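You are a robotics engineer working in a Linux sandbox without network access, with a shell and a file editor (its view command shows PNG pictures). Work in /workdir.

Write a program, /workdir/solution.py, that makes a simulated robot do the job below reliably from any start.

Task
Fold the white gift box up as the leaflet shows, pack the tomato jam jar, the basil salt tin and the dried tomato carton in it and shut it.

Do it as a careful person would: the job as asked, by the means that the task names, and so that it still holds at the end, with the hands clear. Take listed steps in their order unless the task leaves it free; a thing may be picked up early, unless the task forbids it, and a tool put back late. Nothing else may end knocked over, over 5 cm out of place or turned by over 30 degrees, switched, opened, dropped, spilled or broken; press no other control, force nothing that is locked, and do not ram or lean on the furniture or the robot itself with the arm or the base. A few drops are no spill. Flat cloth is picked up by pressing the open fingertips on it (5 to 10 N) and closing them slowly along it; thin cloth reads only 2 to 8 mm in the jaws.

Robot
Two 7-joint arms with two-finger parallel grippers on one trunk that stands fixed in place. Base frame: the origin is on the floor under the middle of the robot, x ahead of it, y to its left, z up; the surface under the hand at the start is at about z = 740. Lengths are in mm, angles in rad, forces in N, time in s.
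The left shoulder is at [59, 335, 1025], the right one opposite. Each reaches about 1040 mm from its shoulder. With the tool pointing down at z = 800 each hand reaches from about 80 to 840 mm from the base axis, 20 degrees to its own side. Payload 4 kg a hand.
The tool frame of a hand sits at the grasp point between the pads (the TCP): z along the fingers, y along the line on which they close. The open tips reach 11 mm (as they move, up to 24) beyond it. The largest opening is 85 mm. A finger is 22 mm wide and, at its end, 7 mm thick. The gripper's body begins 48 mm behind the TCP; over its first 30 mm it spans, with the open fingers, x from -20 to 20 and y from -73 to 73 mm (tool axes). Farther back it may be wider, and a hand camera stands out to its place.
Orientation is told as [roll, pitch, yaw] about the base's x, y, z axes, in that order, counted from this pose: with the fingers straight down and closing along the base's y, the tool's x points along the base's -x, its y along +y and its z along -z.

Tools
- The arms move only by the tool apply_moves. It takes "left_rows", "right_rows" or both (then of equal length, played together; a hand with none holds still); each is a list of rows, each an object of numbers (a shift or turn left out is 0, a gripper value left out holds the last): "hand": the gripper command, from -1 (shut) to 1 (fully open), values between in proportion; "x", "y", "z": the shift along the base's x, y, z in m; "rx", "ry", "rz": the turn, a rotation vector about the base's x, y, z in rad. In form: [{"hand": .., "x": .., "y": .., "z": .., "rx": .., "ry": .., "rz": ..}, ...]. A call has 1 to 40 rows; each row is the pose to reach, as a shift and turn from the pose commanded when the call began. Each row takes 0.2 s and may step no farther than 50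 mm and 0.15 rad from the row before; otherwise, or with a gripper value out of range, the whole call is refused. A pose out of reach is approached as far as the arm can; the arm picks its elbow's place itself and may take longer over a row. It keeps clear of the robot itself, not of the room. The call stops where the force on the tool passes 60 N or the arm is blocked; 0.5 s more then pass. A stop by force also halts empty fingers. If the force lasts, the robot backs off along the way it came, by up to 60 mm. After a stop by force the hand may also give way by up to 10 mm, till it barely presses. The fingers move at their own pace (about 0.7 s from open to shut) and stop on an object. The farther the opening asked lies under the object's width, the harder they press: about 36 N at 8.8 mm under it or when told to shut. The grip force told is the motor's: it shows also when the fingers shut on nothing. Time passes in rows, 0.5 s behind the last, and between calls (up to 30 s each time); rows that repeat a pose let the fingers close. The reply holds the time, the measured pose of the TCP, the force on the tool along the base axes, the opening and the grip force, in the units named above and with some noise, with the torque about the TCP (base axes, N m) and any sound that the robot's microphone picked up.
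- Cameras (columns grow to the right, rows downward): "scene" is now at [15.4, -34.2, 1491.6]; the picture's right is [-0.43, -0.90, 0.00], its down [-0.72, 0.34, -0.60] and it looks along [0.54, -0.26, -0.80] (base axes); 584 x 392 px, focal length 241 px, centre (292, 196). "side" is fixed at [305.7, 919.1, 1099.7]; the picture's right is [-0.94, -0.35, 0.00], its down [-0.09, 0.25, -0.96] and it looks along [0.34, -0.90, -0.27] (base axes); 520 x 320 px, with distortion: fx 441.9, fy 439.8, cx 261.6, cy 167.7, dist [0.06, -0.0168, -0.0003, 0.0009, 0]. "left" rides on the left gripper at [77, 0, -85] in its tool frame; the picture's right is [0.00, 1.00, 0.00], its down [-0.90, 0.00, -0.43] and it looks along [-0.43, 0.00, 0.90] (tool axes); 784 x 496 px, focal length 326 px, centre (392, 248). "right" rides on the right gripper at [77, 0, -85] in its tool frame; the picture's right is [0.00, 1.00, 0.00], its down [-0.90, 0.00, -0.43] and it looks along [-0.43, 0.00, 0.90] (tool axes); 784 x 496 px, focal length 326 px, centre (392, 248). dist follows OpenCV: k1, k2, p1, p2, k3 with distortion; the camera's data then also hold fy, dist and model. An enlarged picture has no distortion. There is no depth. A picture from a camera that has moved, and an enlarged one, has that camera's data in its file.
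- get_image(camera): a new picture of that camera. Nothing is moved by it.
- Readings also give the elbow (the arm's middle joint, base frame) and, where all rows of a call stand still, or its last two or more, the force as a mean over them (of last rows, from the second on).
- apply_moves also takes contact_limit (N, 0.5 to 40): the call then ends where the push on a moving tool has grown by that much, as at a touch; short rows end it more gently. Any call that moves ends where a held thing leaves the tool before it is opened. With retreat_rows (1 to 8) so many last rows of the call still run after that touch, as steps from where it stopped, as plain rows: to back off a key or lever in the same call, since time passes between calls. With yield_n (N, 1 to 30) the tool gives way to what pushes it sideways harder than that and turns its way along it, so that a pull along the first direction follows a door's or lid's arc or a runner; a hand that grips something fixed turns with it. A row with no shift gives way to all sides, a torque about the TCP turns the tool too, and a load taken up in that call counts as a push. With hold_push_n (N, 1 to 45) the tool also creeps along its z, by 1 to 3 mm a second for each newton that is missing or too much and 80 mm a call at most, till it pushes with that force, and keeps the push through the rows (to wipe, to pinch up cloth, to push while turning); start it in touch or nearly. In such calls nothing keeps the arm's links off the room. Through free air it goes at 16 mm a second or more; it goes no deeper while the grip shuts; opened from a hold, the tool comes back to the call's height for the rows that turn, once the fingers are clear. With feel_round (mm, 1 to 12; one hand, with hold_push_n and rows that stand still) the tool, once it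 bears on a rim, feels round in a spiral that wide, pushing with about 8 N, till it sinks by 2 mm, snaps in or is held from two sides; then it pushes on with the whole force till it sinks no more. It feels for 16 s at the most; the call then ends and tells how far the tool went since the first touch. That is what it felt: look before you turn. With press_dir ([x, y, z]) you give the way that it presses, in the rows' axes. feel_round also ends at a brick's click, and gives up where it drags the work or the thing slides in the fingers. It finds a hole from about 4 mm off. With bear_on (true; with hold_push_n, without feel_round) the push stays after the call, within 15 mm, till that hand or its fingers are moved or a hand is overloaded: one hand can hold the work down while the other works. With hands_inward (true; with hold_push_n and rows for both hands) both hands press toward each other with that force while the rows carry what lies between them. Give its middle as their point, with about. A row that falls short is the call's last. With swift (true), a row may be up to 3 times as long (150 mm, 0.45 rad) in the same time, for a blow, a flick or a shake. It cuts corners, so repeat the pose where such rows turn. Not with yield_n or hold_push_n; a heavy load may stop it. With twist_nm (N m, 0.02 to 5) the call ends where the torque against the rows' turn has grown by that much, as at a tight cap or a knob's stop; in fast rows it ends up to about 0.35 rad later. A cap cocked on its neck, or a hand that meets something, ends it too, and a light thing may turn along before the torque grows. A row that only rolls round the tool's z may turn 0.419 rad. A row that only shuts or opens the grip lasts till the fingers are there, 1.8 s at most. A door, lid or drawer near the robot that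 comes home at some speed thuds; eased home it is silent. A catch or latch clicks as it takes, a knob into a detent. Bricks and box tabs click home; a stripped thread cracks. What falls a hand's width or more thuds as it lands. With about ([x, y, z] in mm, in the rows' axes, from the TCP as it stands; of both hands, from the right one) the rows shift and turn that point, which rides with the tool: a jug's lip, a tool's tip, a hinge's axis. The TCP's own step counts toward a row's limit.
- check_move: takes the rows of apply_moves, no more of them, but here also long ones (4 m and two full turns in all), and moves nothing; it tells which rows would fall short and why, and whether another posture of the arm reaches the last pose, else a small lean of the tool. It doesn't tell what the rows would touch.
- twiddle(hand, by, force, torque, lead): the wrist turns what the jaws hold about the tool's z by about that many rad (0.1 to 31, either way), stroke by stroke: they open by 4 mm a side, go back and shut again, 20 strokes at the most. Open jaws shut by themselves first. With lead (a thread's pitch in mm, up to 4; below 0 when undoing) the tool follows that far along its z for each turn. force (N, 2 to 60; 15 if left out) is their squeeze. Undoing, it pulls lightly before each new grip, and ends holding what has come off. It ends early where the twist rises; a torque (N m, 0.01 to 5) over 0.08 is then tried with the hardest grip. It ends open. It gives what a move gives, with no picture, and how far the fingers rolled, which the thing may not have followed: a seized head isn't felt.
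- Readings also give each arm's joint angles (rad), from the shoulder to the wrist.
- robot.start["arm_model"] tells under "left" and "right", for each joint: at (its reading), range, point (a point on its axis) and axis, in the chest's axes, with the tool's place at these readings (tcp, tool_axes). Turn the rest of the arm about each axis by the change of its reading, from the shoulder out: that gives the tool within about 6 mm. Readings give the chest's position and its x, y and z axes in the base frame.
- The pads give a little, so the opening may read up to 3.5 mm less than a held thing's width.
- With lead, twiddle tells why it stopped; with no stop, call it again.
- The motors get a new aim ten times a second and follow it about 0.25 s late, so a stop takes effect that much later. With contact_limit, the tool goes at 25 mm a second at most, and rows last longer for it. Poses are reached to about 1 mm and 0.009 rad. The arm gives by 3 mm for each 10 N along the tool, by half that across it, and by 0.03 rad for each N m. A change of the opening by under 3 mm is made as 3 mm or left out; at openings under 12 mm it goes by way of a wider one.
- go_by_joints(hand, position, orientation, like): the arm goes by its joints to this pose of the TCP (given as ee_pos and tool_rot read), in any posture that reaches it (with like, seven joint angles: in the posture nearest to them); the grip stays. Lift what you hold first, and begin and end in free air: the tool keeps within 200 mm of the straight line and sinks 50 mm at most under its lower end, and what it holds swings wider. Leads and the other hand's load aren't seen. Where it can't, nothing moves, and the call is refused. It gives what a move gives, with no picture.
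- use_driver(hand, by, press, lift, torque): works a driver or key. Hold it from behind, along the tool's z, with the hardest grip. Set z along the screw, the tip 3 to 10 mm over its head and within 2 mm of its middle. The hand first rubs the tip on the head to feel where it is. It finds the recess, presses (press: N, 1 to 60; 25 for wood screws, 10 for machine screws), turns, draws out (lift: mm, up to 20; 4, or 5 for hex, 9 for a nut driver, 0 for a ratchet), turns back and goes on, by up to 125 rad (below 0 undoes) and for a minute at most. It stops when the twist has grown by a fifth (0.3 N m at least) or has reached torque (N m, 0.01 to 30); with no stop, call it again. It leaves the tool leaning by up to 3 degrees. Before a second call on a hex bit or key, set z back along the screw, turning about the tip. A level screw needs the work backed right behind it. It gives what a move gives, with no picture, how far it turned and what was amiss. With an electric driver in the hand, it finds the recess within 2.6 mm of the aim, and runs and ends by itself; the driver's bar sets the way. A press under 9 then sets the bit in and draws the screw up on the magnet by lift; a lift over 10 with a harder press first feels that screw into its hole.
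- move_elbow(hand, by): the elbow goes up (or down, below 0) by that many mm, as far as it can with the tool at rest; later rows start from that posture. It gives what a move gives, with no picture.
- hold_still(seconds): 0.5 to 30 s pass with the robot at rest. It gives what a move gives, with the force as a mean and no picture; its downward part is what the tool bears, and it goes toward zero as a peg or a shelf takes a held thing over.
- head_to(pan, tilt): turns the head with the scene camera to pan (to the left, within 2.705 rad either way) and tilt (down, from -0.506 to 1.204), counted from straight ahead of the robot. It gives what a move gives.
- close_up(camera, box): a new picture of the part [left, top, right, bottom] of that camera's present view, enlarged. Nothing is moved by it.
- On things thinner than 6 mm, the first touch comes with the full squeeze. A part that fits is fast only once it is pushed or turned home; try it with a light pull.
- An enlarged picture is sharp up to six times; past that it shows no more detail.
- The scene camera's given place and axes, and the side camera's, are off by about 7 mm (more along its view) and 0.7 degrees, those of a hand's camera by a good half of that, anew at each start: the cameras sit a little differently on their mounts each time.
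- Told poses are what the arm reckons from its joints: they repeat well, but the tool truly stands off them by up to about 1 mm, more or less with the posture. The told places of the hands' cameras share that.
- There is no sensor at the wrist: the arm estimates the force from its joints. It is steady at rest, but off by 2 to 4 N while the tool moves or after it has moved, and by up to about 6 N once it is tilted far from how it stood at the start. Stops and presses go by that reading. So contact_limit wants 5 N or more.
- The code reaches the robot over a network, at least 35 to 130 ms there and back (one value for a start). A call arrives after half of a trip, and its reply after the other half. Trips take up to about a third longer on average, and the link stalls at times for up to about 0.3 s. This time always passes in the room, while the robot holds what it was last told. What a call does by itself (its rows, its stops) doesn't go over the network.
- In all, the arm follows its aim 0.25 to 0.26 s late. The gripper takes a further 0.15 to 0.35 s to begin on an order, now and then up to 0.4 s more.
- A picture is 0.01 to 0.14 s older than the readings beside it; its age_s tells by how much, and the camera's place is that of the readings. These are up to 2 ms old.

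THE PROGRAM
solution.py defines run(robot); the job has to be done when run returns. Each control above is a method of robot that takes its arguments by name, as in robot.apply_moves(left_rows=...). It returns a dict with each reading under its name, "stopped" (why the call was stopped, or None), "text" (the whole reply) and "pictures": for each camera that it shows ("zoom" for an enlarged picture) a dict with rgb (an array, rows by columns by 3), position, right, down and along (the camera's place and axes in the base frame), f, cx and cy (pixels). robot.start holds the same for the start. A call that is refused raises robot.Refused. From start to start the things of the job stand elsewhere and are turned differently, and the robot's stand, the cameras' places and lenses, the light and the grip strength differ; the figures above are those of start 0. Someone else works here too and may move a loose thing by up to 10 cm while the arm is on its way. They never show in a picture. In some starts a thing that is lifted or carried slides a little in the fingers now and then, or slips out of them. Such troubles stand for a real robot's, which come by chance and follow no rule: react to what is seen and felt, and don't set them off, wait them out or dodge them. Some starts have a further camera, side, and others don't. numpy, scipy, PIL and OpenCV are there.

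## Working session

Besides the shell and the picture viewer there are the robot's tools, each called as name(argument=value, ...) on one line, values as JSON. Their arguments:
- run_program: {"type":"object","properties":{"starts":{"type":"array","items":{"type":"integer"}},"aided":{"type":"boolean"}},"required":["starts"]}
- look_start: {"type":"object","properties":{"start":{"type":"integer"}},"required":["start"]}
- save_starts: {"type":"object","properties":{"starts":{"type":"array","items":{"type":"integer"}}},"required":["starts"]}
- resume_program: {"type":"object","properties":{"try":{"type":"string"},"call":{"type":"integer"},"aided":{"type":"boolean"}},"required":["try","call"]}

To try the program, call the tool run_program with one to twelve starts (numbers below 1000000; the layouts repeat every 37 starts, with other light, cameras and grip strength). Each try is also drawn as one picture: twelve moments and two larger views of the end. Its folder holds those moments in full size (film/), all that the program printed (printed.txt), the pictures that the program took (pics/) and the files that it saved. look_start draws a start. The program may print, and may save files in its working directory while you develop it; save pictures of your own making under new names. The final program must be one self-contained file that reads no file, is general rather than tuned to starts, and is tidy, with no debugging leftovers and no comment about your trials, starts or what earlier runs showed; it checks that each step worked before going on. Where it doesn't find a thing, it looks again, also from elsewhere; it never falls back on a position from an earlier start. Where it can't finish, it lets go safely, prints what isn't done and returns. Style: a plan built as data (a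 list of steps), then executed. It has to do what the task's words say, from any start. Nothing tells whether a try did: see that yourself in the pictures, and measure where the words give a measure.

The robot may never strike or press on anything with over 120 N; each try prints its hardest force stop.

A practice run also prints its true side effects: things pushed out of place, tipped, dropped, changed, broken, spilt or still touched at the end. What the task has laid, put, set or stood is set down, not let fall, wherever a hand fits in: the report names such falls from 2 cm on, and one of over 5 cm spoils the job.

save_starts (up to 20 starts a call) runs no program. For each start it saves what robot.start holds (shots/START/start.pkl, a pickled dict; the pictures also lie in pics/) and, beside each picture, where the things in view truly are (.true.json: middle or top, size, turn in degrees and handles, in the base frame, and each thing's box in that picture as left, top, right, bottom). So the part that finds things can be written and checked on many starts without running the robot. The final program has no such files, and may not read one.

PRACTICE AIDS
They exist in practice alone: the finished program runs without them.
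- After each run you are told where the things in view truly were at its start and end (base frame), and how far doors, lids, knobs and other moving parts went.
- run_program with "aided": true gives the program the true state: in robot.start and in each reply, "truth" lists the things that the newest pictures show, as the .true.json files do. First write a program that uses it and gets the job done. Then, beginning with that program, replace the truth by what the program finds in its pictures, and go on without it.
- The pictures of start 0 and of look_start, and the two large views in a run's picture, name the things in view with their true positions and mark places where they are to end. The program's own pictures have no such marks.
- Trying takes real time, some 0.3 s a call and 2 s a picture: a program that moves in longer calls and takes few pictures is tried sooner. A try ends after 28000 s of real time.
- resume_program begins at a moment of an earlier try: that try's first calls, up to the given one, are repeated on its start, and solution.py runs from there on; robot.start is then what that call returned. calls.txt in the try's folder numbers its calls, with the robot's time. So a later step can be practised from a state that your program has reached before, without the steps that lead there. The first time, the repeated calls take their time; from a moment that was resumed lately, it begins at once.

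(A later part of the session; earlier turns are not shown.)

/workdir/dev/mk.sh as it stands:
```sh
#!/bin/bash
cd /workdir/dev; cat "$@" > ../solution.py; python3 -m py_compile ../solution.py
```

run_program(starts=[13,25,57,7,42,51,45,49], aided=true)

```text
start 13: the program ran to its end; ended at 723 s after 349 calls; force stops 0; side effects: none; picture: runs/060_start13/film.png
truly, at the start (base frame, mm): white gift box middle [600.0, 50.0, 741.0], turned 31.0 degrees; tomato jam jar middle [572.0, -159.0, 759.0], turned 79.0 degrees; white gift box inside top [599.0, 51.0, 743.0], turned 31.0 degrees; basil salt tin middle [730.0, -282.0, 753.0], turned 122.0 degrees; dried tomato carton middle [782.0, -169.0, 753.0], turned 60.0 degrees; white gift box left lid wing middle [406.0, 178.0, 741.0], turned to 0.0 degrees (shut 90.0, open 0.0); white gift box left back ear middle [451.0, 83.0, 741.0], turned to 0.0 degrees (shut 90.0, open 0.0); white gift box lid middle [494.0, 227.0, 741.0], turned to 0.0 degrees (shut 90.0, open 0.0); white gift box back wall middle [546.0, 140.0, 741.0], turned to -0.0 degrees (shut 90.0, open 0.0); white gift box lid flap middle [445.0, 309.0, 741.0], turned to 0.0 degrees (shut 90.0, open 0.0); white gift box left side middle [505.0, -7.0, 741.0], turned to 0.0 degrees (shut 90.0, open 0.0); white gift box right lid wing middle [579.0, 281.0, 741.0], turned to 0.0 degrees (shut 90.0, open 0.0); white gift box right back ear middle [641.0, 197.0, 741.0], turned to 0.0 degrees (shut 90.0, open 0.0); white gift box right side middle [695.0, 107.0, 741.0], turned to 0.0 degrees (shut 90.0, open 0.0); white gift box left front ear middle [560.0, -99.0, 741.0], turned to -0.0 degrees (shut 90.0, open 0.0); white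 gift box front wall middle [654.0, -41.0, 741.0], turned to -0.0 degrees (shut 90.0, open 0.0)
truly, at the end (base frame, mm): white gift box middle [551.0, 169.0, 741.0], turned 90.0 degrees; tomato jam jar middle [566.0, 206.0, 762.0], turned 130.0 degrees; white gift box inside top [549.0, 169.0, 743.0], turned 90.0 degrees; basil salt tin middle [567.0, 133.0, 756.0], turned -132.0 degrees; dried tomato carton middle [503.0, 170.0, 756.0], turned 90.0 degrees; white gift box left lid wing middle [547.0, 88.0, 771.0], turned to 92.4 degrees (shut 90.0, open 0.0); white gift box right lid wing middle [547.0, 250.0, 771.0], turned to 93.0 degrees (shut 90.0, open 0.0); white gift box left side middle [551.0, 82.0, 766.0], turned to 89.2 degrees (shut 90.0, open 0.0); white gift box right side middle [550.0, 256.0, 766.0], turned to 89.2 degrees (shut 90.0, open 0.0); white gift box lid middle [544.0, 169.0, 789.0], turned to 92.4 degrees (shut 90.0, open 0.0); white gift box left back ear middle [473.0, 109.0, 766.0], turned to 91.1 degrees (shut 90.0, open 0.0); white gift box right back ear middle [473.0, 229.0, 766.0], turned to 90.5 degrees (shut 90.0, open 0.0); white gift box right front ear middle [629.0, 227.0, 766.0], turned to 89.6 degrees (shut 90.0, open 0.0); white gift box left front ear middle [629.0, 112.0, 766.0], turned to 89.6 degrees (shut 90.0, open 0.0); white gift box wall top middle [629.0, 169.0, 790.0], turned to 84.5 degrees (shut 90.0, open 0.0); white gift box lid flap middle [621.0, 169.0, 770.0], turned to 87.3 degrees (shut 90.0, open 0.0)
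truly, parts that move: white gift box left lid wing turns from 90 (shut) to 0 (open) degrees: 0 at the start, 0 to 172 on the way, 92.4 at the end; white gift box left back ear turns from 90 (shut) to 0 (open) degrees: 0 at the start, -70.8 to 172 on the way, 91.1 at the end; white gift box lid turns from 90 (shut) to 0 (open) degrees: 0 at the start, -1.3 to 92.4 on the way, 92.4 at the end; white gift box back wall turns from 90 (shut) to 0 (open) degrees: -0 at the start, -2.5 to 90.5 on the way, 87.7 at the end; white gift box lid flap turns from 90 (shut) to 0 (open) degrees: 0 at the start, 0 to 105.8 on the way, 87.3 at the end; white gift box left side turns from 90 (shut) to 0 (open) degrees: 0 at the start, 0 to 159.8 on the way, 89.2 at the end; white gift box right lid wing turns from 90 (shut) to 0 (open) degrees: 0 at the start, 0 to 172 on the way, 93 at the end; white gift box right back ear turns from 90 (shut) to 0 (open) degrees: 0 at the start, -76.2 to 171.6 on the way, 90.5 at the end
The box is folded, packed and shut.

start 25: the program ran to its end; ended at 831 s after 416 calls; force stops 0; side effects: none; picture: runs/060_start25/film.png
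truly, at the start (base frame, mm): white gift box middle [531.0, -4.0, 741.0], turned 126.0 degrees; tomato jam jar middle [759.0, -112.0, 759.0], turned 126.0 degrees; white gift box inside top [530.0, -5.0, 743.0], turned 126.0 degrees; basil salt tin middle [942.0, -69.0, 753.0], turned -76.0 degrees; dried tomato carton middle [847.0, -115.0, 753.0], turned 128.0 degrees; white gift box right front ear middle [554.0, 149.0, 741.0], turned to -0.0 degrees (shut 90.0, open 0.0); white gift box right side middle [467.0, 86.0, 741.0], turned to 0.0 degrees (shut 90.0, open 0.0); white gift box front wall middle [617.0, 58.0, 741.0], turned to -0.0 degrees (shut 90.0, open 0.0); white gift box wall top middle [639.0, 74.0, 741.0], turned to -0.0 degrees (shut 90.0, open 0.0); white gift box inner wall middle [661.0, 90.0, 741.0], turned to 0.0 degrees (shut 90.0, open 0.0); white gift box right back ear middle [381.0, 25.0, 741.0], turned to 0.0 degrees (shut 90.0, open 0.0); white gift box left lid wing middle [419.0, -207.0, 741.0], turned to 0.0 degrees (shut 90.0, open 0.0); white gift box left back ear middle [510.0, -155.0, 741.0], turned to 0.0 degrees (shut 90.0, open 0.0); white gift box lid middle [363.0, -124.0, 741.0], turned to 0.0 degrees (shut 90.0, open 0.0); white gift box back wall middle [445.0, -65.0, 741.0], turned to -0.0 degrees (shut 90.0, open 0.0); white gift box lid flap middle [285.0, -180.0, 741.0], turned to 0.0 degrees (shut 90.0, open 0.0)
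truly, at the end (base frame, mm): white gift box middle [551.0, 169.0, 741.0], turned 90.0 degrees; tomato jam jar middle [567.0, 208.0, 762.0], turned 179.0 degrees; white gift box inside top [550.0, 169.0, 743.0], turned 90.0 degrees; basil salt tin middle [569.0, 134.0, 756.0], turned -36.0 degrees; dried tomato carton middle [504.0, 171.0, 756.0], turned 90.0 degrees; white gift box left lid wing middle [549.0, 87.0, 771.0], turned to 92.7 degrees (shut 90.0, open 0.0); white gift box right lid wing middle [548.0, 250.0, 771.0], turned to 92.9 degrees (shut 90.0, open 0.0); white gift box left side middle [552.0, 82.0, 766.0], turned to 89.1 degrees (shut 90.0, open 0.0); white gift box right side middle [551.0, 255.0, 766.0], turned to 89.1 degrees (shut 90.0, open 0.0); white gift box lid middle [545.0, 169.0, 789.0], turned to 91.6 degrees (shut 90.0, open 0.0); white gift box left back ear middle [473.0, 108.0, 766.0], turned to 90.2 degrees (shut 90.0, open 0.0); white gift box right back ear middle [473.0, 228.0, 766.0], turned to 90.1 degrees (shut 90.0, open 0.0); white gift box right front ear middle [629.0, 227.0, 766.0], turned to 89.6 degrees (shut 90.0, open 0.0); white gift box left front ear middle [630.0, 111.0, 766.0], turned to 89.6 degrees (shut 90.0, open 0.0); white gift box wall top middle [630.0, 169.0, 790.0], turned to 82.2 degrees (shut 90.0, open 0.0); white gift box lid flap middle [622.0, 169.0, 770.0], turned to 88.3 degrees (shut 90.0, open 0.0)
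truly, parts that move: white gift box right front ear turns from 90 (shut) to 0 (open) degrees: -0 at the start, -77.3 to 166.6 on the way, 89.6 at the end; white gift box right side turns from 90 (shut) to 0 (open) degrees: 0 at the start, 0 to 160.9 on the way, 89.1 at the end; white gift box front wall turns from 90 (shut) to 0 (open) degrees: -0 at the start, -0 to 90.5 on the way, 89.4 at the end; white gift box wall top turns from 90 (shut) to 0 (open) degrees: -0 at the start, -0 to 84.6 on the way, 82.2 at the end; white gift box inner wall turns from 90 (shut) to 0 (open) degrees: 0 at the start, 0 to 115.3 on the way, 96.9 at the end; white gift box right back ear turns from 90 (shut) to 0 (open) degrees: 0 at the start, -77.3 to 172 on the way, 90.1 at the end; white gift box left lid wing turns from 90 (shut) to 0 (open) degrees: 0 at the start, 0 to 172 on the way, 92.7 at the end; white gift box left back ear turns from 90 (shut) to 0 (open) degrees: 0 at the start, -65.7 to 172 on the way, 90.2 at the end
  ! 323 pick:1153 stopped in row 4 (right hand): the held thing left the tool; the commanded pose is now the measured one
pack the dried tomato carton: stopped in row 4 (right hand): the held thing left the tool; the commanded pose is now the measured one
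The box is folded, packed and shut.

start 57: the program ran to its end; ended at 709 s after 344 calls; force stops 0; side effects: none; picture: runs/060_start57/film.png
truly, at the start (base frame, mm): white gift box middle [660.0, 128.0, 741.0], turned 62.0 degrees; tomato jam jar middle [530.0, -51.0, 759.0], turned -7.0 degrees; white gift box inside top [659.0, 129.0, 743.0], turned 62.0 degrees; basil salt tin middle [632.0, -79.0, 753.0], turned -153.0 degrees; dried tomato carton middle [690.0, -184.0, 753.0], turned 37.0 degrees; white gift box lid middle [477.0, 223.0, 741.0], turned to 0.0 degrees (shut 90.0, open 0.0); white gift box back wall middle [566.0, 177.0, 741.0], turned to -0.0 degrees (shut 90.0, open 0.0); white gift box left lid wing middle [428.0, 136.0, 741.0], turned to 0.0 degrees (shut 90.0, open 0.0); white gift box right lid wing middle [521.0, 314.0, 741.0], turned to 0.0 degrees (shut 90.0, open 0.0); white gift box lid flap middle [392.0, 268.0, 741.0], turned to 0.0 degrees (shut 90.0, open 0.0); white gift box left back ear middle [516.0, 79.0, 741.0], turned to 0.0 degrees (shut 90.0, open 0.0); white gift box right back ear middle [618.0, 274.0, 741.0], turned to 0.0 degrees (shut 90.0, open 0.0); white gift box left side middle [609.0, 30.0, 741.0], turned to 0.0 degrees (shut 90.0, open 0.0); white gift box right side middle [711.0, 226.0, 741.0], turned to 0.0 degrees (shut 90.0, open 0.0); white gift box front wall middle [754.0, 79.0, 741.0], turned to -0.0 degrees (shut 90.0, open 0.0); white gift box left front ear middle [704.0, -20.0, 741.0], turned to -0.0 degrees (shut 90.0, open 0.0)
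truly, at the end (base frame, mm): white gift box middle [551.0, 171.0, 741.0], turned 90.0 degrees; tomato jam jar middle [567.0, 208.0, 762.0], turned 33.0 degrees; white gift box inside top [550.0, 171.0, 743.0], turned 90.0 degrees; basil salt tin middle [567.0, 135.0, 756.0], turned -107.0 degrees; dried tomato carton middle [504.0, 171.0, 756.0], turned 90.0 degrees; white gift box left lid wing middle [549.0, 90.0, 770.0], turned to 92.1 degrees (shut 90.0, open 0.0); white gift box right lid wing middle [549.0, 253.0, 770.0], turned to 92.4 degrees (shut 90.0, open 0.0); white gift box left side middle [551.0, 84.0, 766.0], turned to 89.2 degrees (shut 90.0, open 0.0); white gift box right side middle [551.0, 258.0, 766.0], turned to 89.2 degrees (shut 90.0, open 0.0); white gift box lid middle [546.0, 171.0, 789.0], turned to 90.7 degrees (shut 90.0, open 0.0); white gift box left back ear middle [473.0, 112.0, 766.0], turned to 90.1 degrees (shut 90.0, open 0.0); white gift box right back ear middle [473.0, 231.0, 766.0], turned to 89.6 degrees (shut 90.0, open 0.0); white gift box right front ear middle [630.0, 229.0, 766.0], turned to 89.6 degrees (shut 90.0, open 0.0); white gift box left front ear middle [630.0, 114.0, 766.0], turned to 89.6 degrees (shut 90.0, open 0.0); white gift box wall top middle [630.0, 171.0, 790.0], turned to 81.9 degrees (shut 90.0, open 0.0); white gift box lid flap middle [622.0, 171.0, 768.0], turned to 89.5 degrees (shut 90.0, open 0.0)
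truly, parts that move: white gift box lid turns from 90 (shut) to 0 (open) degrees: 0 at the start, -0.9 to 90.7 on the way, 90.7 at the end; white gift box back wall turns from 90 (shut) to 0 (open) degrees: -0 at the start, -1.3 to 90.5 on the way, 89.9 at the end; white gift box left lid wing turns from 90 (shut) to 0 (open) degrees: 0 at the start, 0 to 172 on the way, 92.1 at the end; white gift box right lid wing turns from 90 (shut) to 0 (open) degrees: 0 at the start, 0 to 172 on the way, 92.4 at the end; white gift box lid flap turns from 90 (shut) to 0 (open) degrees: 0 at the start, 0 to 108.2 on the way, 89.5 at the end; white gift box left back ear turns from 90 (shut) to 0 (open) degrees: 0 at the start, -70.5 to 172 on the way, 90.1 at the end; white gift box right back ear turns from 90 (shut) to 0 (open) degrees: 0 at the start, -77.2 to 171.6 on the way, 89.6 at the end; white gift box left side turns from 90 (shut) to 0 (open) degrees: 0 at the start, 0 to 159.7 on the way, 89.2 at the end
The box is folded, packed and shut.

start 7: the program ran to its end; ended at 761 s after 384 calls; force stops 0; side effects: none; picture: runs/060_start7/film.png
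truly, at the start (base frame, mm): white gift box middle [620.0, 88.0, 741.0], turned -2.0 degrees; tomato jam jar middle [600.0, -136.0, 759.0], turned -37.0 degrees; white gift box inside top [620.0, 90.0, 743.0], turned -2.0 degrees; basil salt tin middle [678.0, -221.0, 753.0], turned 57.0 degrees; dried tomato carton middle [577.0, -222.0, 753.0], turned -161.0 degrees; white gift box left back ear middle [514.0, 198.0, 741.0], turned to 0.0 degrees (shut 90.0, open 0.0); white gift box left lid wing middle [528.0, 302.0, 741.0], turned to 0.0 degrees (shut 90.0, open 0.0); white gift box left side middle [509.0, 93.0, 741.0], turned to 0.0 degrees (shut 90.0, open 0.0); white gift box back wall middle [624.0, 194.0, 741.0], turned to -0.0 degrees (shut 90.0, open 0.0); white gift box lid middle [628.0, 295.0, 741.0], turned to 0.0 degrees (shut 90.0, open 0.0); white gift box left front ear middle [504.0, -14.0, 741.0], turned to -0.0 degrees (shut 90.0, open 0.0); white gift box lid flap middle [633.0, 390.0, 741.0], turned to 0.0 degrees (shut 90.0, open 0.0); white gift box right back ear middle [734.0, 189.0, 741.0], turned to 0.0 degrees (shut 90.0, open 0.0); white gift box right lid wing middle [729.0, 293.0, 741.0], turned to 0.0 degrees (shut 90.0, open 0.0); white gift box front wall middle [615.0, -17.0, 741.0], turned to -0.0 degrees (shut 90.0, open 0.0); white gift box right side middle [730.0, 84.0, 741.0], turned to 0.0 degrees (shut 90.0, open 0.0)
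truly, at the end (base frame, mm): white gift box middle [551.0, 171.0, 741.0], turned 90.0 degrees; tomato jam jar middle [567.0, 209.0, 762.0], turned 11.0 degrees; white gift box inside top [549.0, 171.0, 743.0], turned 90.0 degrees; basil salt tin middle [566.0, 136.0, 756.0], turned 115.0 degrees; dried tomato carton middle [503.0, 173.0, 756.0], turned -91.0 degrees; white gift box right lid wing middle [548.0, 252.0, 770.0], turned to 92.5 degrees (shut 90.0, open 0.0); white gift box left lid wing middle [547.0, 89.0, 770.0], turned to 92.4 degrees (shut 90.0, open 0.0); white gift box right side middle [552.0, 258.0, 766.0], turned to 89.2 degrees (shut 90.0, open 0.0); white gift box left side middle [551.0, 84.0, 766.0], turned to 89.2 degrees (shut 90.0, open 0.0); white gift box lid middle [545.0, 171.0, 789.0], turned to 92.6 degrees (shut 90.0, open 0.0); white gift box right back ear middle [473.0, 231.0, 766.0], turned to 89.7 degrees (shut 90.0, open 0.0); white gift box left back ear middle [473.0, 111.0, 766.0], turned to 89.9 degrees (shut 90.0, open 0.0); white gift box right front ear middle [630.0, 228.0, 766.0], turned to 89.6 degrees (shut 90.0, open 0.0); white gift box left front ear middle [629.0, 113.0, 766.0], turned to 89.6 degrees (shut 90.0, open 0.0); white gift box wall top middle [630.0, 170.0, 790.0], turned to 82.1 degrees (shut 90.0, open 0.0); white gift box lid flap middle [622.0, 170.0, 768.0], turned to 87.3 degrees (shut 90.0, open 0.0)
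truly, parts that move: white gift box left back ear turns from 90 (shut) to 0 (open) degrees: 0 at the start, -73.9 to 172 on the way, 89.9 at the end; white gift box left lid wing turns from 90 (shut) to 0 (open) degrees: 0 at the start, 0 to 172 on the way, 92.4 at the end; white gift box left side turns from 90 (shut) to 0 (open) degrees: 0 at the start, 0 to 160.2 on the way, 89.2 at the end; white gift box back wall turns from 90 (shut) to 0 (open) degrees: -0 at the start, -1.3 to 90.5 on the way, 88.1 at the end; white gift box lid turns from 90 (shut) to 0 (open) degrees: 0 at the start, -0.9 to 92.6 on the way, 92.6 at the end; white gift box left front ear turns from 90 (shut) to 0 (open) degrees: -0 at the start, -73.9 to 168.4 on the way, 89.6 at the end; white gift box lid flap turns from 90 (shut) to 0 (open) degrees: 0 at the start, 0 to 106.5 on the way, 87.3 at the end; white gift box right back ear turns from 90 (shut) to 0 (open) degrees: 0 at the start, -76.7 to 172 on the way, 89.7 at the end
pack the dried tomato carton: the dried tomato carton isn't between the fingers
The box is folded, packed and shut.

start 42: the program ran to its end; ended at 706 s after 341 calls; force stops 0; side effects: none; picture: runs/060_start42/film.png
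truly, at the start (base frame, mm): white gift box middle [590.0, 85.0, 741.0], turned 25.0 degrees; tomato jam jar middle [505.0, -100.0, 759.0], turned -86.0 degrees; white gift box inside top [589.0, 86.0, 743.0], turned 25.0 degrees; basil salt tin middle [596.0, -158.0, 753.0], turned 126.0 degrees; dried tomato carton middle [727.0, -184.0, 753.0], turned 127.0 degrees; white gift box back wall middle [545.0, 181.0, 741.0], turned to -0.0 degrees (shut 90.0, open 0.0); white gift box left back ear middle [445.0, 133.0, 741.0], turned to 0.0 degrees (shut 90.0, open 0.0); white gift box lid middle [502.0, 272.0, 741.0], turned to 0.0 degrees (shut 90.0, open 0.0); white gift box left lid wing middle [410.0, 232.0, 741.0], turned to 0.0 degrees (shut 90.0, open 0.0); white gift box right back ear middle [645.0, 227.0, 741.0], turned to 0.0 degrees (shut 90.0, open 0.0); white gift box left side middle [489.0, 38.0, 741.0], turned to 0.0 degrees (shut 90.0, open 0.0); white gift box right lid wing middle [592.0, 317.0, 741.0], turned to 0.0 degrees (shut 90.0, open 0.0); white gift box lid flap middle [462.0, 359.0, 741.0], turned to 0.0 degrees (shut 90.0, open 0.0); white gift box right side middle [690.0, 132.0, 741.0], turned to 0.0 degrees (shut 90.0, open 0.0); white gift box left front ear middle [535.0, -59.0, 741.0], turned to -0.0 degrees (shut 90.0, open 0.0); white gift box front wall middle [635.0, -11.0, 741.0], turned to -0.0 degrees (shut 90.0, open 0.0)
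truly, at the end (base frame, mm): white gift box middle [550.0, 170.0, 741.0], turned 90.0 degrees; tomato jam jar middle [566.0, 207.0, 762.0], turned -45.0 degrees; white gift box inside top [548.0, 170.0, 743.0], turned 90.0 degrees; basil salt tin middle [566.0, 134.0, 756.0], turned 176.0 degrees; dried tomato carton middle [504.0, 171.0, 756.0], turned -91.0 degrees; white gift box right lid wing middle [547.0, 251.0, 771.0], turned to 92.7 degrees (shut 90.0, open 0.0); white gift box left lid wing middle [546.0, 89.0, 771.0], turned to 92.3 degrees (shut 90.0, open 0.0); white gift box right side middle [551.0, 257.0, 766.0], turned to 89.2 degrees (shut 90.0, open 0.0); white gift box left side middle [549.0, 83.0, 766.0], turned to 89.2 degrees (shut 90.0, open 0.0); white gift box lid middle [543.0, 170.0, 789.0], turned to 92.3 degrees (shut 90.0, open 0.0); white gift box right back ear middle [472.0, 231.0, 766.0], turned to 90.1 degrees (shut 90.0, open 0.0); white gift box left back ear middle [472.0, 111.0, 766.0], turned to 90.7 degrees (shut 90.0, open 0.0); white gift box left front ear middle [628.0, 112.0, 766.0], turned to 89.6 degrees (shut 90.0, open 0.0); white gift box right front ear middle [629.0, 227.0, 766.0], turned to 89.6 degrees (shut 90.0, open 0.0); white gift box wall top middle [629.0, 170.0, 790.0], turned to 81.3 degrees (shut 90.0, open 0.0); white gift box lid flap middle [620.0, 170.0, 769.0], turned to 87.5 degrees (shut 90.0, open 0.0)
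truly, parts that move: white gift box back wall turns from 90 (shut) to 0 (open) degrees: -0 at the start, -1.1 to 90.5 on the way, 88 at the end; white gift box left back ear turns from 90 (shut) to 0 (open) degrees: 0 at the start, -73.3 to 172 on the way, 90.7 at the end; white gift box lid turns from 90 (shut) to 0 (open) degrees: 0 at the start, -0.9 to 92.3 on the way, 92.3 at the end; white gift box left lid wing turns from 90 (shut) to 0 (open) degrees: 0 at the start, 0 to 172 on the way, 92.3 at the end; white gift box right back ear turns from 90 (shut) to 0 (open) degrees: 0 at the start, -76.5 to 171.9 on the way, 90.1 at the end; white gift box left side turns from 90 (shut) to 0 (open) degrees: 0 at the start, 0 to 160.1 on the way, 89.2 at the end; white gift box right lid wing turns from 90 (shut) to 0 (open) degrees: 0 at the start, 0 to 172 on the way, 92.7 at the end; white gift box lid flap turns from 90 (shut) to 0 (open) degrees: 0 at the start, 0 to 106.2 on the way, 87.5 at the end
  ! 283 pick:1153 stopped in row 4 (right hand): the held thing left the tool; the commanded pose is now the measured one
pack the dried tomato carton: stopped in row 4 (right hand): the held thing left the tool; the commanded pose is now the measured one
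The box is folded, packed and shut.

start 51: the program ran to its end; ended at 705 s after 360 calls; force stops 0; side effects: none; picture: runs/060_start51/film.png
truly, at the start (base frame, mm): white gift box middle [479.0, 29.0, 741.0], turned 6.0 degrees; tomato jam jar middle [734.0, -291.0, 759.0], turned 102.0 degrees; white gift box inside top [478.0, 30.0, 743.0], turned 6.0 degrees; basil salt tin middle [699.0, -193.0, 753.0], turned -33.0 degrees; dried tomato carton middle [560.0, -248.0, 753.0], turned 10.0 degrees; white gift box right back ear middle [578.0, 144.0, 741.0], turned to 0.0 degrees (shut 90.0, open 0.0); white gift box back wall middle [468.0, 134.0, 741.0], turned to -0.0 degrees (shut 90.0, open 0.0); white gift box right side middle [589.0, 40.0, 741.0], turned to 0.0 degrees (shut 90.0, open 0.0); white gift box right lid wing middle [558.0, 247.0, 741.0], turned to 0.0 degrees (shut 90.0, open 0.0); white gift box lid middle [459.0, 234.0, 741.0], turned to 0.0 degrees (shut 90.0, open 0.0); white gift box left back ear middle [358.0, 123.0, 741.0], turned to 0.0 degrees (shut 90.0, open 0.0); white gift box left lid wing middle [358.0, 227.0, 741.0], turned to 0.0 degrees (shut 90.0, open 0.0); white gift box left side middle [368.0, 18.0, 741.0], turned to 0.0 degrees (shut 90.0, open 0.0); white gift box inner wall middle [494.0, -131.0, 741.0], turned to 0.0 degrees (shut 90.0, open 0.0); white gift box lid flap middle [449.0, 330.0, 741.0], turned to 0.0 degrees (shut 90.0, open 0.0); white gift box front wall middle [489.0, -77.0, 741.0], turned to -0.0 degrees (shut 90.0, open 0.0)
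truly, at the end (base frame, mm): white gift box middle [551.0, 170.0, 741.0], turned 90.0 degrees; tomato jam jar middle [568.0, 204.0, 762.0], turned -151.0 degrees; white gift box inside top [549.0, 170.0, 743.0], turned 90.0 degrees; basil salt tin middle [568.0, 134.0, 756.0], turned 25.0 degrees; dried tomato carton middle [505.0, 170.0, 756.0], turned 89.0 degrees; white gift box right lid wing middle [548.0, 251.0, 771.0], turned to 92.2 degrees (shut 90.0, open 0.0); white gift box left lid wing middle [547.0, 88.0, 771.0], turned to 92.3 degrees (shut 90.0, open 0.0); white gift box right side middle [551.0, 256.0, 766.0], turned to 89.1 degrees (shut 90.0, open 0.0); white gift box left side middle [550.0, 83.0, 766.0], turned to 89.2 degrees (shut 90.0, open 0.0); white gift box lid middle [544.0, 170.0, 789.0], turned to 91.7 degrees (shut 90.0, open 0.0); white gift box right back ear middle [473.0, 230.0, 766.0], turned to 89.6 degrees (shut 90.0, open 0.0); white gift box left back ear middle [473.0, 110.0, 766.0], turned to 92.9 degrees (shut 90.0, open 0.0); white gift box right front ear middle [630.0, 227.0, 766.0], turned to 89.6 degrees (shut 90.0, open 0.0); white gift box left front ear middle [629.0, 111.0, 766.0], turned to 89.6 degrees (shut 90.0, open 0.0); white gift box wall top middle [629.0, 169.0, 790.0], turned to 81.3 degrees (shut 90.0, open 0.0); white gift box lid flap middle [621.0, 169.0, 770.0], turned to 88.1 degrees (shut 90.0, open 0.0)
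truly, parts that move: white gift box right back ear turns from 90 (shut) to 0 (open) degrees: 0 at the start, -76.8 to 171.8 on the way, 89.6 at the end; white gift box back wall turns from 90 (shut) to 0 (open) degrees: -0 at the start, -1.2 to 90.6 on the way, 88.4 at the end; white gift box right side turns from 90 (shut) to 0 (open) degrees: 0 at the start, 0 to 160.9 on the way, 89.1 at the end; white gift box right lid wing turns from 90 (shut) to 0 (open) degrees: 0 at the start, 0 to 172 on the way, 92.2 at the end; white gift box lid turns from 90 (shut) to 0 (open) degrees: 0 at the start, -0.8 to 91.7 on the way, 91.7 at the end; white gift box left back ear turns from 90 (shut) to 0 (open) degrees: 0 at the start, -70.9 to 172 on the way, 92.9 at the end; white gift box left lid wing turns from 90 (shut) to 0 (open) degrees: 0 at the start, 0 to 172 on the way, 92.3 at the end; white gift box left side turns from 90 (shut) to 0 (open) degrees: 0 at the start, 0 to 159.7 on the way, 89.2 at the end
The box is folded, packed and shut.

start 45: the program ran to its end; ended at 746 s after 343 calls; force stops 0; side effects: none; picture: runs/060_start45/film.png
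truly, at the start (base frame, mm): white gift box middle [534.0, 115.0, 741.0], turned 60.0 degrees; tomato jam jar middle [619.0, -278.0, 759.0], turned -62.0 degrees; white gift box inside top [532.0, 116.0, 743.0], turned 60.0 degrees; basil salt tin middle [629.0, -188.0, 753.0], turned 142.0 degrees; dried tomato carton middle [480.0, -150.0, 753.0], turned -36.0 degrees; white gift box right back ear middle [499.0, 264.0, 741.0], turned to 0.0 degrees (shut 90.0, open 0.0); white gift box back wall middle [442.0, 169.0, 741.0], turned to -0.0 degrees (shut 90.0, open 0.0); white gift box right side middle [590.0, 211.0, 741.0], turned to 0.0 degrees (shut 90.0, open 0.0); white gift box right lid wing middle [404.0, 307.0, 741.0], turned to 0.0 degrees (shut 90.0, open 0.0); white gift box lid middle [356.0, 219.0, 741.0], turned to 0.0 degrees (shut 90.0, open 0.0); white gift box left back ear middle [387.0, 73.0, 741.0], turned to 0.0 degrees (shut 90.0, open 0.0); white gift box right front ear middle [682.0, 157.0, 741.0], turned to -0.0 degrees (shut 90.0, open 0.0); white gift box left side middle [478.0, 20.0, 741.0], turned to 0.0 degrees (shut 90.0, open 0.0); white gift box front wall middle [625.0, 62.0, 741.0], turned to -0.0 degrees (shut 90.0, open 0.0); white gift box left lid wing middle [302.0, 134.0, 741.0], turned to 0.0 degrees (shut 90.0, open 0.0); white gift box wall top middle [649.0, 48.0, 741.0], turned to -0.0 degrees (shut 90.0, open 0.0)
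truly, at the end (base frame, mm): white gift box middle [550.0, 169.0, 741.0], turned 90.0 degrees; tomato jam jar middle [567.0, 207.0, 762.0], turned 82.0 degrees; white gift box inside top [548.0, 170.0, 743.0], turned 90.0 degrees; basil salt tin middle [566.0, 137.0, 756.0], turned -163.0 degrees; dried tomato carton middle [503.0, 172.0, 756.0], turned 89.0 degrees; white gift box right back ear middle [473.0, 229.0, 766.0], turned to 91.4 degrees (shut 90.0, open 0.0); white gift box left back ear middle [472.0, 110.0, 766.0], turned to 91.4 degrees (shut 90.0, open 0.0); white gift box right lid wing middle [547.0, 251.0, 770.0], turned to 92.5 degrees (shut 90.0, open 0.0); white gift box left lid wing middle [546.0, 88.0, 770.0], turned to 92.9 degrees (shut 90.0, open 0.0); white gift box right side middle [550.0, 256.0, 766.0], turned to 89.2 degrees (shut 90.0, open 0.0); white gift box left side middle [550.0, 83.0, 766.0], turned to 89.2 degrees (shut 90.0, open 0.0); white gift box lid middle [544.0, 170.0, 789.0], turned to 92.4 degrees (shut 90.0, open 0.0); white gift box back wall middle [468.0, 170.0, 766.0], turned to 88.2 degrees (shut 90.0, open 0.0); white gift box left front ear middle [628.0, 112.0, 766.0], turned to 89.6 degrees (shut 90.0, open 0.0); white gift box right front ear middle [629.0, 227.0, 766.0], turned to 89.6 degrees (shut 90.0, open 0.0); white gift box wall top middle [629.0, 169.0, 790.0], turned to 82.0 degrees (shut 90.0, open 0.0)
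truly, parts that move: white gift box right back ear turns from 90 (shut) to 0 (open) degrees: 0 at the start, -76 to 172 on the way, 91.4 at the end; white gift box back wall turns from 90 (shut) to 0 (open) degrees: -0 at the start, -0.1 to 90.5 on the way, 88.2 at the end; white gift box right side turns from 90 (shut) to 0 (open) degrees: 0 at the start, 0 to 160.8 on the way, 89.2 at the end; white gift box right lid wing turns from 90 (shut) to 0 (open) degrees: 0 at the start, 0 to 172 on the way, 92.5 at the end; white gift box lid turns from 90 (shut) to 0 (open) degrees: 0 at the start, -0.9 to 92.4 on the way, 92.4 at the end; white gift box left back ear turns from 90 (shut) to 0 (open) degrees: 0 at the start, -69.8 to 172 on the way, 91.4 at the end; white gift box right front ear turns from 90 (shut) to 0 (open) degrees: -0 at the start, -76 to 165.7 on the way, 89.6 at the end; white gift box left side turns from 90 (shut) to 0 (open) degrees: 0 at the start, 0 to 159.6 on the way, 89.2 at the end
  ! 281 pick:1153 stopped in row 4 (right hand): the held thing left the tool; the commanded pose is now the measured one
pack the dried tomato carton: stopped in row 4 (right hand): the held thing left the tool; the commanded pose is now the measured one
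The box is folded, packed and shut.

start 49: the program ran to its end; ended at 838 s after 415 calls; force stops 0; side effects: none; picture: runs/060_start49/film.png
truly, at the start (base frame, mm): white gift box middle [604.0, 82.0, 741.0], turned -32.0 degrees; tomato jam jar middle [503.0, -193.0, 759.0], turned -153.0 degrees; white gift box inside top [605.0, 83.0, 743.0], turned -32.0 degrees; basil salt tin middle [747.0, -98.0, 753.0], turned -23.0 degrees; dried tomato carton middle [637.0, -209.0, 753.0], turned -169.0 degrees; white gift box left side middle [511.0, 141.0, 741.0], turned to 0.0 degrees (shut 90.0, open 0.0); white gift box left back ear middle [567.0, 230.0, 741.0], turned to 0.0 degrees (shut 90.0, open 0.0); white gift box left front ear middle [453.0, 50.0, 741.0], turned to -0.0 degrees (shut 90.0, open 0.0); white gift box back wall middle [661.0, 171.0, 741.0], turned to -0.0 degrees (shut 90.0, open 0.0); white gift box front wall middle [548.0, -8.0, 741.0], turned to -0.0 degrees (shut 90.0, open 0.0); white gift box wall top middle [533.0, -31.0, 741.0], turned to -0.0 degrees (shut 90.0, open 0.0); white gift box inner wall middle [519.0, -54.0, 741.0], turned to 0.0 degrees (shut 90.0, open 0.0); white gift box left lid wing middle [631.0, 313.0, 741.0], turned to 0.0 degrees (shut 90.0, open 0.0); white gift box right side middle [698.0, 23.0, 741.0], turned to 0.0 degrees (shut 90.0, open 0.0); white gift box lid middle [714.0, 256.0, 741.0], turned to 0.0 degrees (shut 90.0, open 0.0); white gift box right back ear middle [754.0, 112.0, 741.0], turned to 0.0 degrees (shut 90.0, open 0.0)
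truly, at the end (base frame, mm): white gift box middle [551.0, 167.0, 741.0], turned 90.0 degrees; tomato jam jar middle [566.0, 204.0, 762.0], turned -100.0 degrees; white gift box inside top [549.0, 167.0, 743.0], turned 90.0 degrees; basil salt tin middle [568.0, 133.0, 756.0], turned 55.0 degrees; dried tomato carton middle [504.0, 167.0, 756.0], turned -89.0 degrees; white gift box left lid wing middle [548.0, 86.0, 770.0], turned to 92.4 degrees (shut 90.0, open 0.0); white gift box right lid wing middle [547.0, 249.0, 770.0], turned to 92.1 degrees (shut 90.0, open 0.0); white gift box left front ear middle [629.0, 110.0, 766.0], turned to 89.6 degrees (shut 90.0, open 0.0); white gift box right front ear middle [629.0, 225.0, 766.0], turned to 89.6 degrees (shut 90.0, open 0.0); white gift box left side middle [551.0, 81.0, 766.0], turned to 89.2 degrees (shut 90.0, open 0.0); white gift box wall top middle [629.0, 168.0, 790.0], turned to 77.8 degrees (shut 90.0, open 0.0); white gift box right side middle [550.0, 254.0, 766.0], turned to 89.2 degrees (shut 90.0, open 0.0); white gift box lid middle [544.0, 167.0, 789.0], turned to 92.4 degrees (shut 90.0, open 0.0); white gift box lid flap middle [621.0, 168.0, 769.0], turned to 87.4 degrees (shut 90.0, open 0.0); white gift box inner wall middle [625.0, 168.0, 767.0], turned to 101.2 degrees (shut 90.0, open 0.0); white gift box front wall middle [632.0, 168.0, 766.0], turned to 89.5 degrees (shut 90.0, open 0.0)
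truly, parts that move: white gift box left side turns from 90 (shut) to 0 (open) degrees: 0 at the start, 0 to 160.7 on the way, 89.2 at the end; white gift box left back ear turns from 90 (shut) to 0 (open) degrees: 0 at the start, -76.3 to 172 on the way, 91 at the end; white gift box left front ear turns from 90 (shut) to 0 (open) degrees: -0 at the start, -76.3 to 165.6 on the way, 89.6 at the end; white gift box back wall turns from 90 (shut) to 0 (open) degrees: -0 at the start, -1.3 to 90.5 on the way, 88.1 at the end; white gift box front wall turns from 90 (shut) to 0 (open) degrees: -0 at the start, -0 to 90.6 on the way, 89.5 at the end; white gift box wall top turns from 90 (shut) to 0 (open) degrees: -0 at the start, -0 to 83.2 on the way, 77.8 at the end; white gift box inner wall turns from 90 (shut) to 0 (open) degrees: 0 at the start, 0 to 121.9 on the way, 101.2 at the end; white gift box left lid wing turns from 90 (shut) to 0 (open) degrees: 0 at the start, 0 to 172 on the way, 92.4 at the end
  ! 306 carry:1179 stopped in row 4 (right hand): the held thing left the tool; the commanded pose is now the measured one
pack the basil salt tin: stopped in row 4 (right hand): the held thing left the tool; the commanded pose is now the measured one
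shut the lid: the box can't be made out
Not done: shut the lid
```

```bash
cd /workdir; ls; ls src dev; cp -r src dev/src_060; wc -l src/*.py; cat src/mk.sh
```

```text
__pycache__
dev
geo.py
pics
prof.py
rect.py
runs
shots
solution.py
src
start0
summ.py
t1.py
t2.py
t3.py
t4.py
t_col.py
t_flat.py
t_goods.py
t_goods2.py
tl.py
tl_add.py
topm.py
v.png
dev:
dbg.py
e1.py
e10.py
e11.py
e12.py
e2.py
e3.py
e4.py
e5.py
e6.py
e7.py
e8.py
e9.py
lib.py
mk.sh
ops.py
ops_ok47.py
roll_exp.py
roll_ok.py
sol_054.py
src_054
src_057

src:
a_head.py
b_model.py
c_see.py
d_goods.py
e_arms.py
f_job.py
g_fold.py
h_pack.py
i_plan.py
mk.sh
x_exp.py
z_dbg.py
   51 src/a_head.py
  132 src/b_model.py
  179 src/c_see.py
   84 src/d_goods.py
  187 src/e_arms.py
   74 src/f_job.py
  351 src/g_fold.py
  162 src/h_pack.py
   92 src/i_plan.py
   36 src/x_exp.py
   92 src/z_dbg.py
 1440 total
#!/bin/bash
# mk.sh final | mk.sh dbg [python line to append] | mk.sh res RUN CALL [python line]
cd /workdir/src; cat [a-i]_*.py > ../solution.py
if [ "$1" != final ]; then cat z_dbg.py >> ../solution.py; fi
if [ "$1" = dbg ]; then echo "$2" >> ../solution.py; fi
if [ "$1" = res ]; then python3 - "$2" "$3" >> ../solution.py <<'P'
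import pickle,sys,glob,base64
log=pickle.load(open((glob.glob(f'/workdir/runs/{sys.argv[1]}/log.pkl')+glob.glob(f'/workdir/runs/{sys.argv[1]}_*/log.pkl'))[0],'rb'))
e=[e for e in log if e[0]=='step' and e[1]==int(sys.argv[2])][0]
print(f"import base64\nRESUME = pickle.loads(base64.b64decode({base64.b64encode(pickle.dumps((e[3],e[2])))!r}))\nDBG['n'] = {e[1]}")
P
echo "$4" >> ../solution.py; fi
python3 -m py_compile ../solution.py; python3 -m pyflakes ../solution.py 2>/dev/null | head
```

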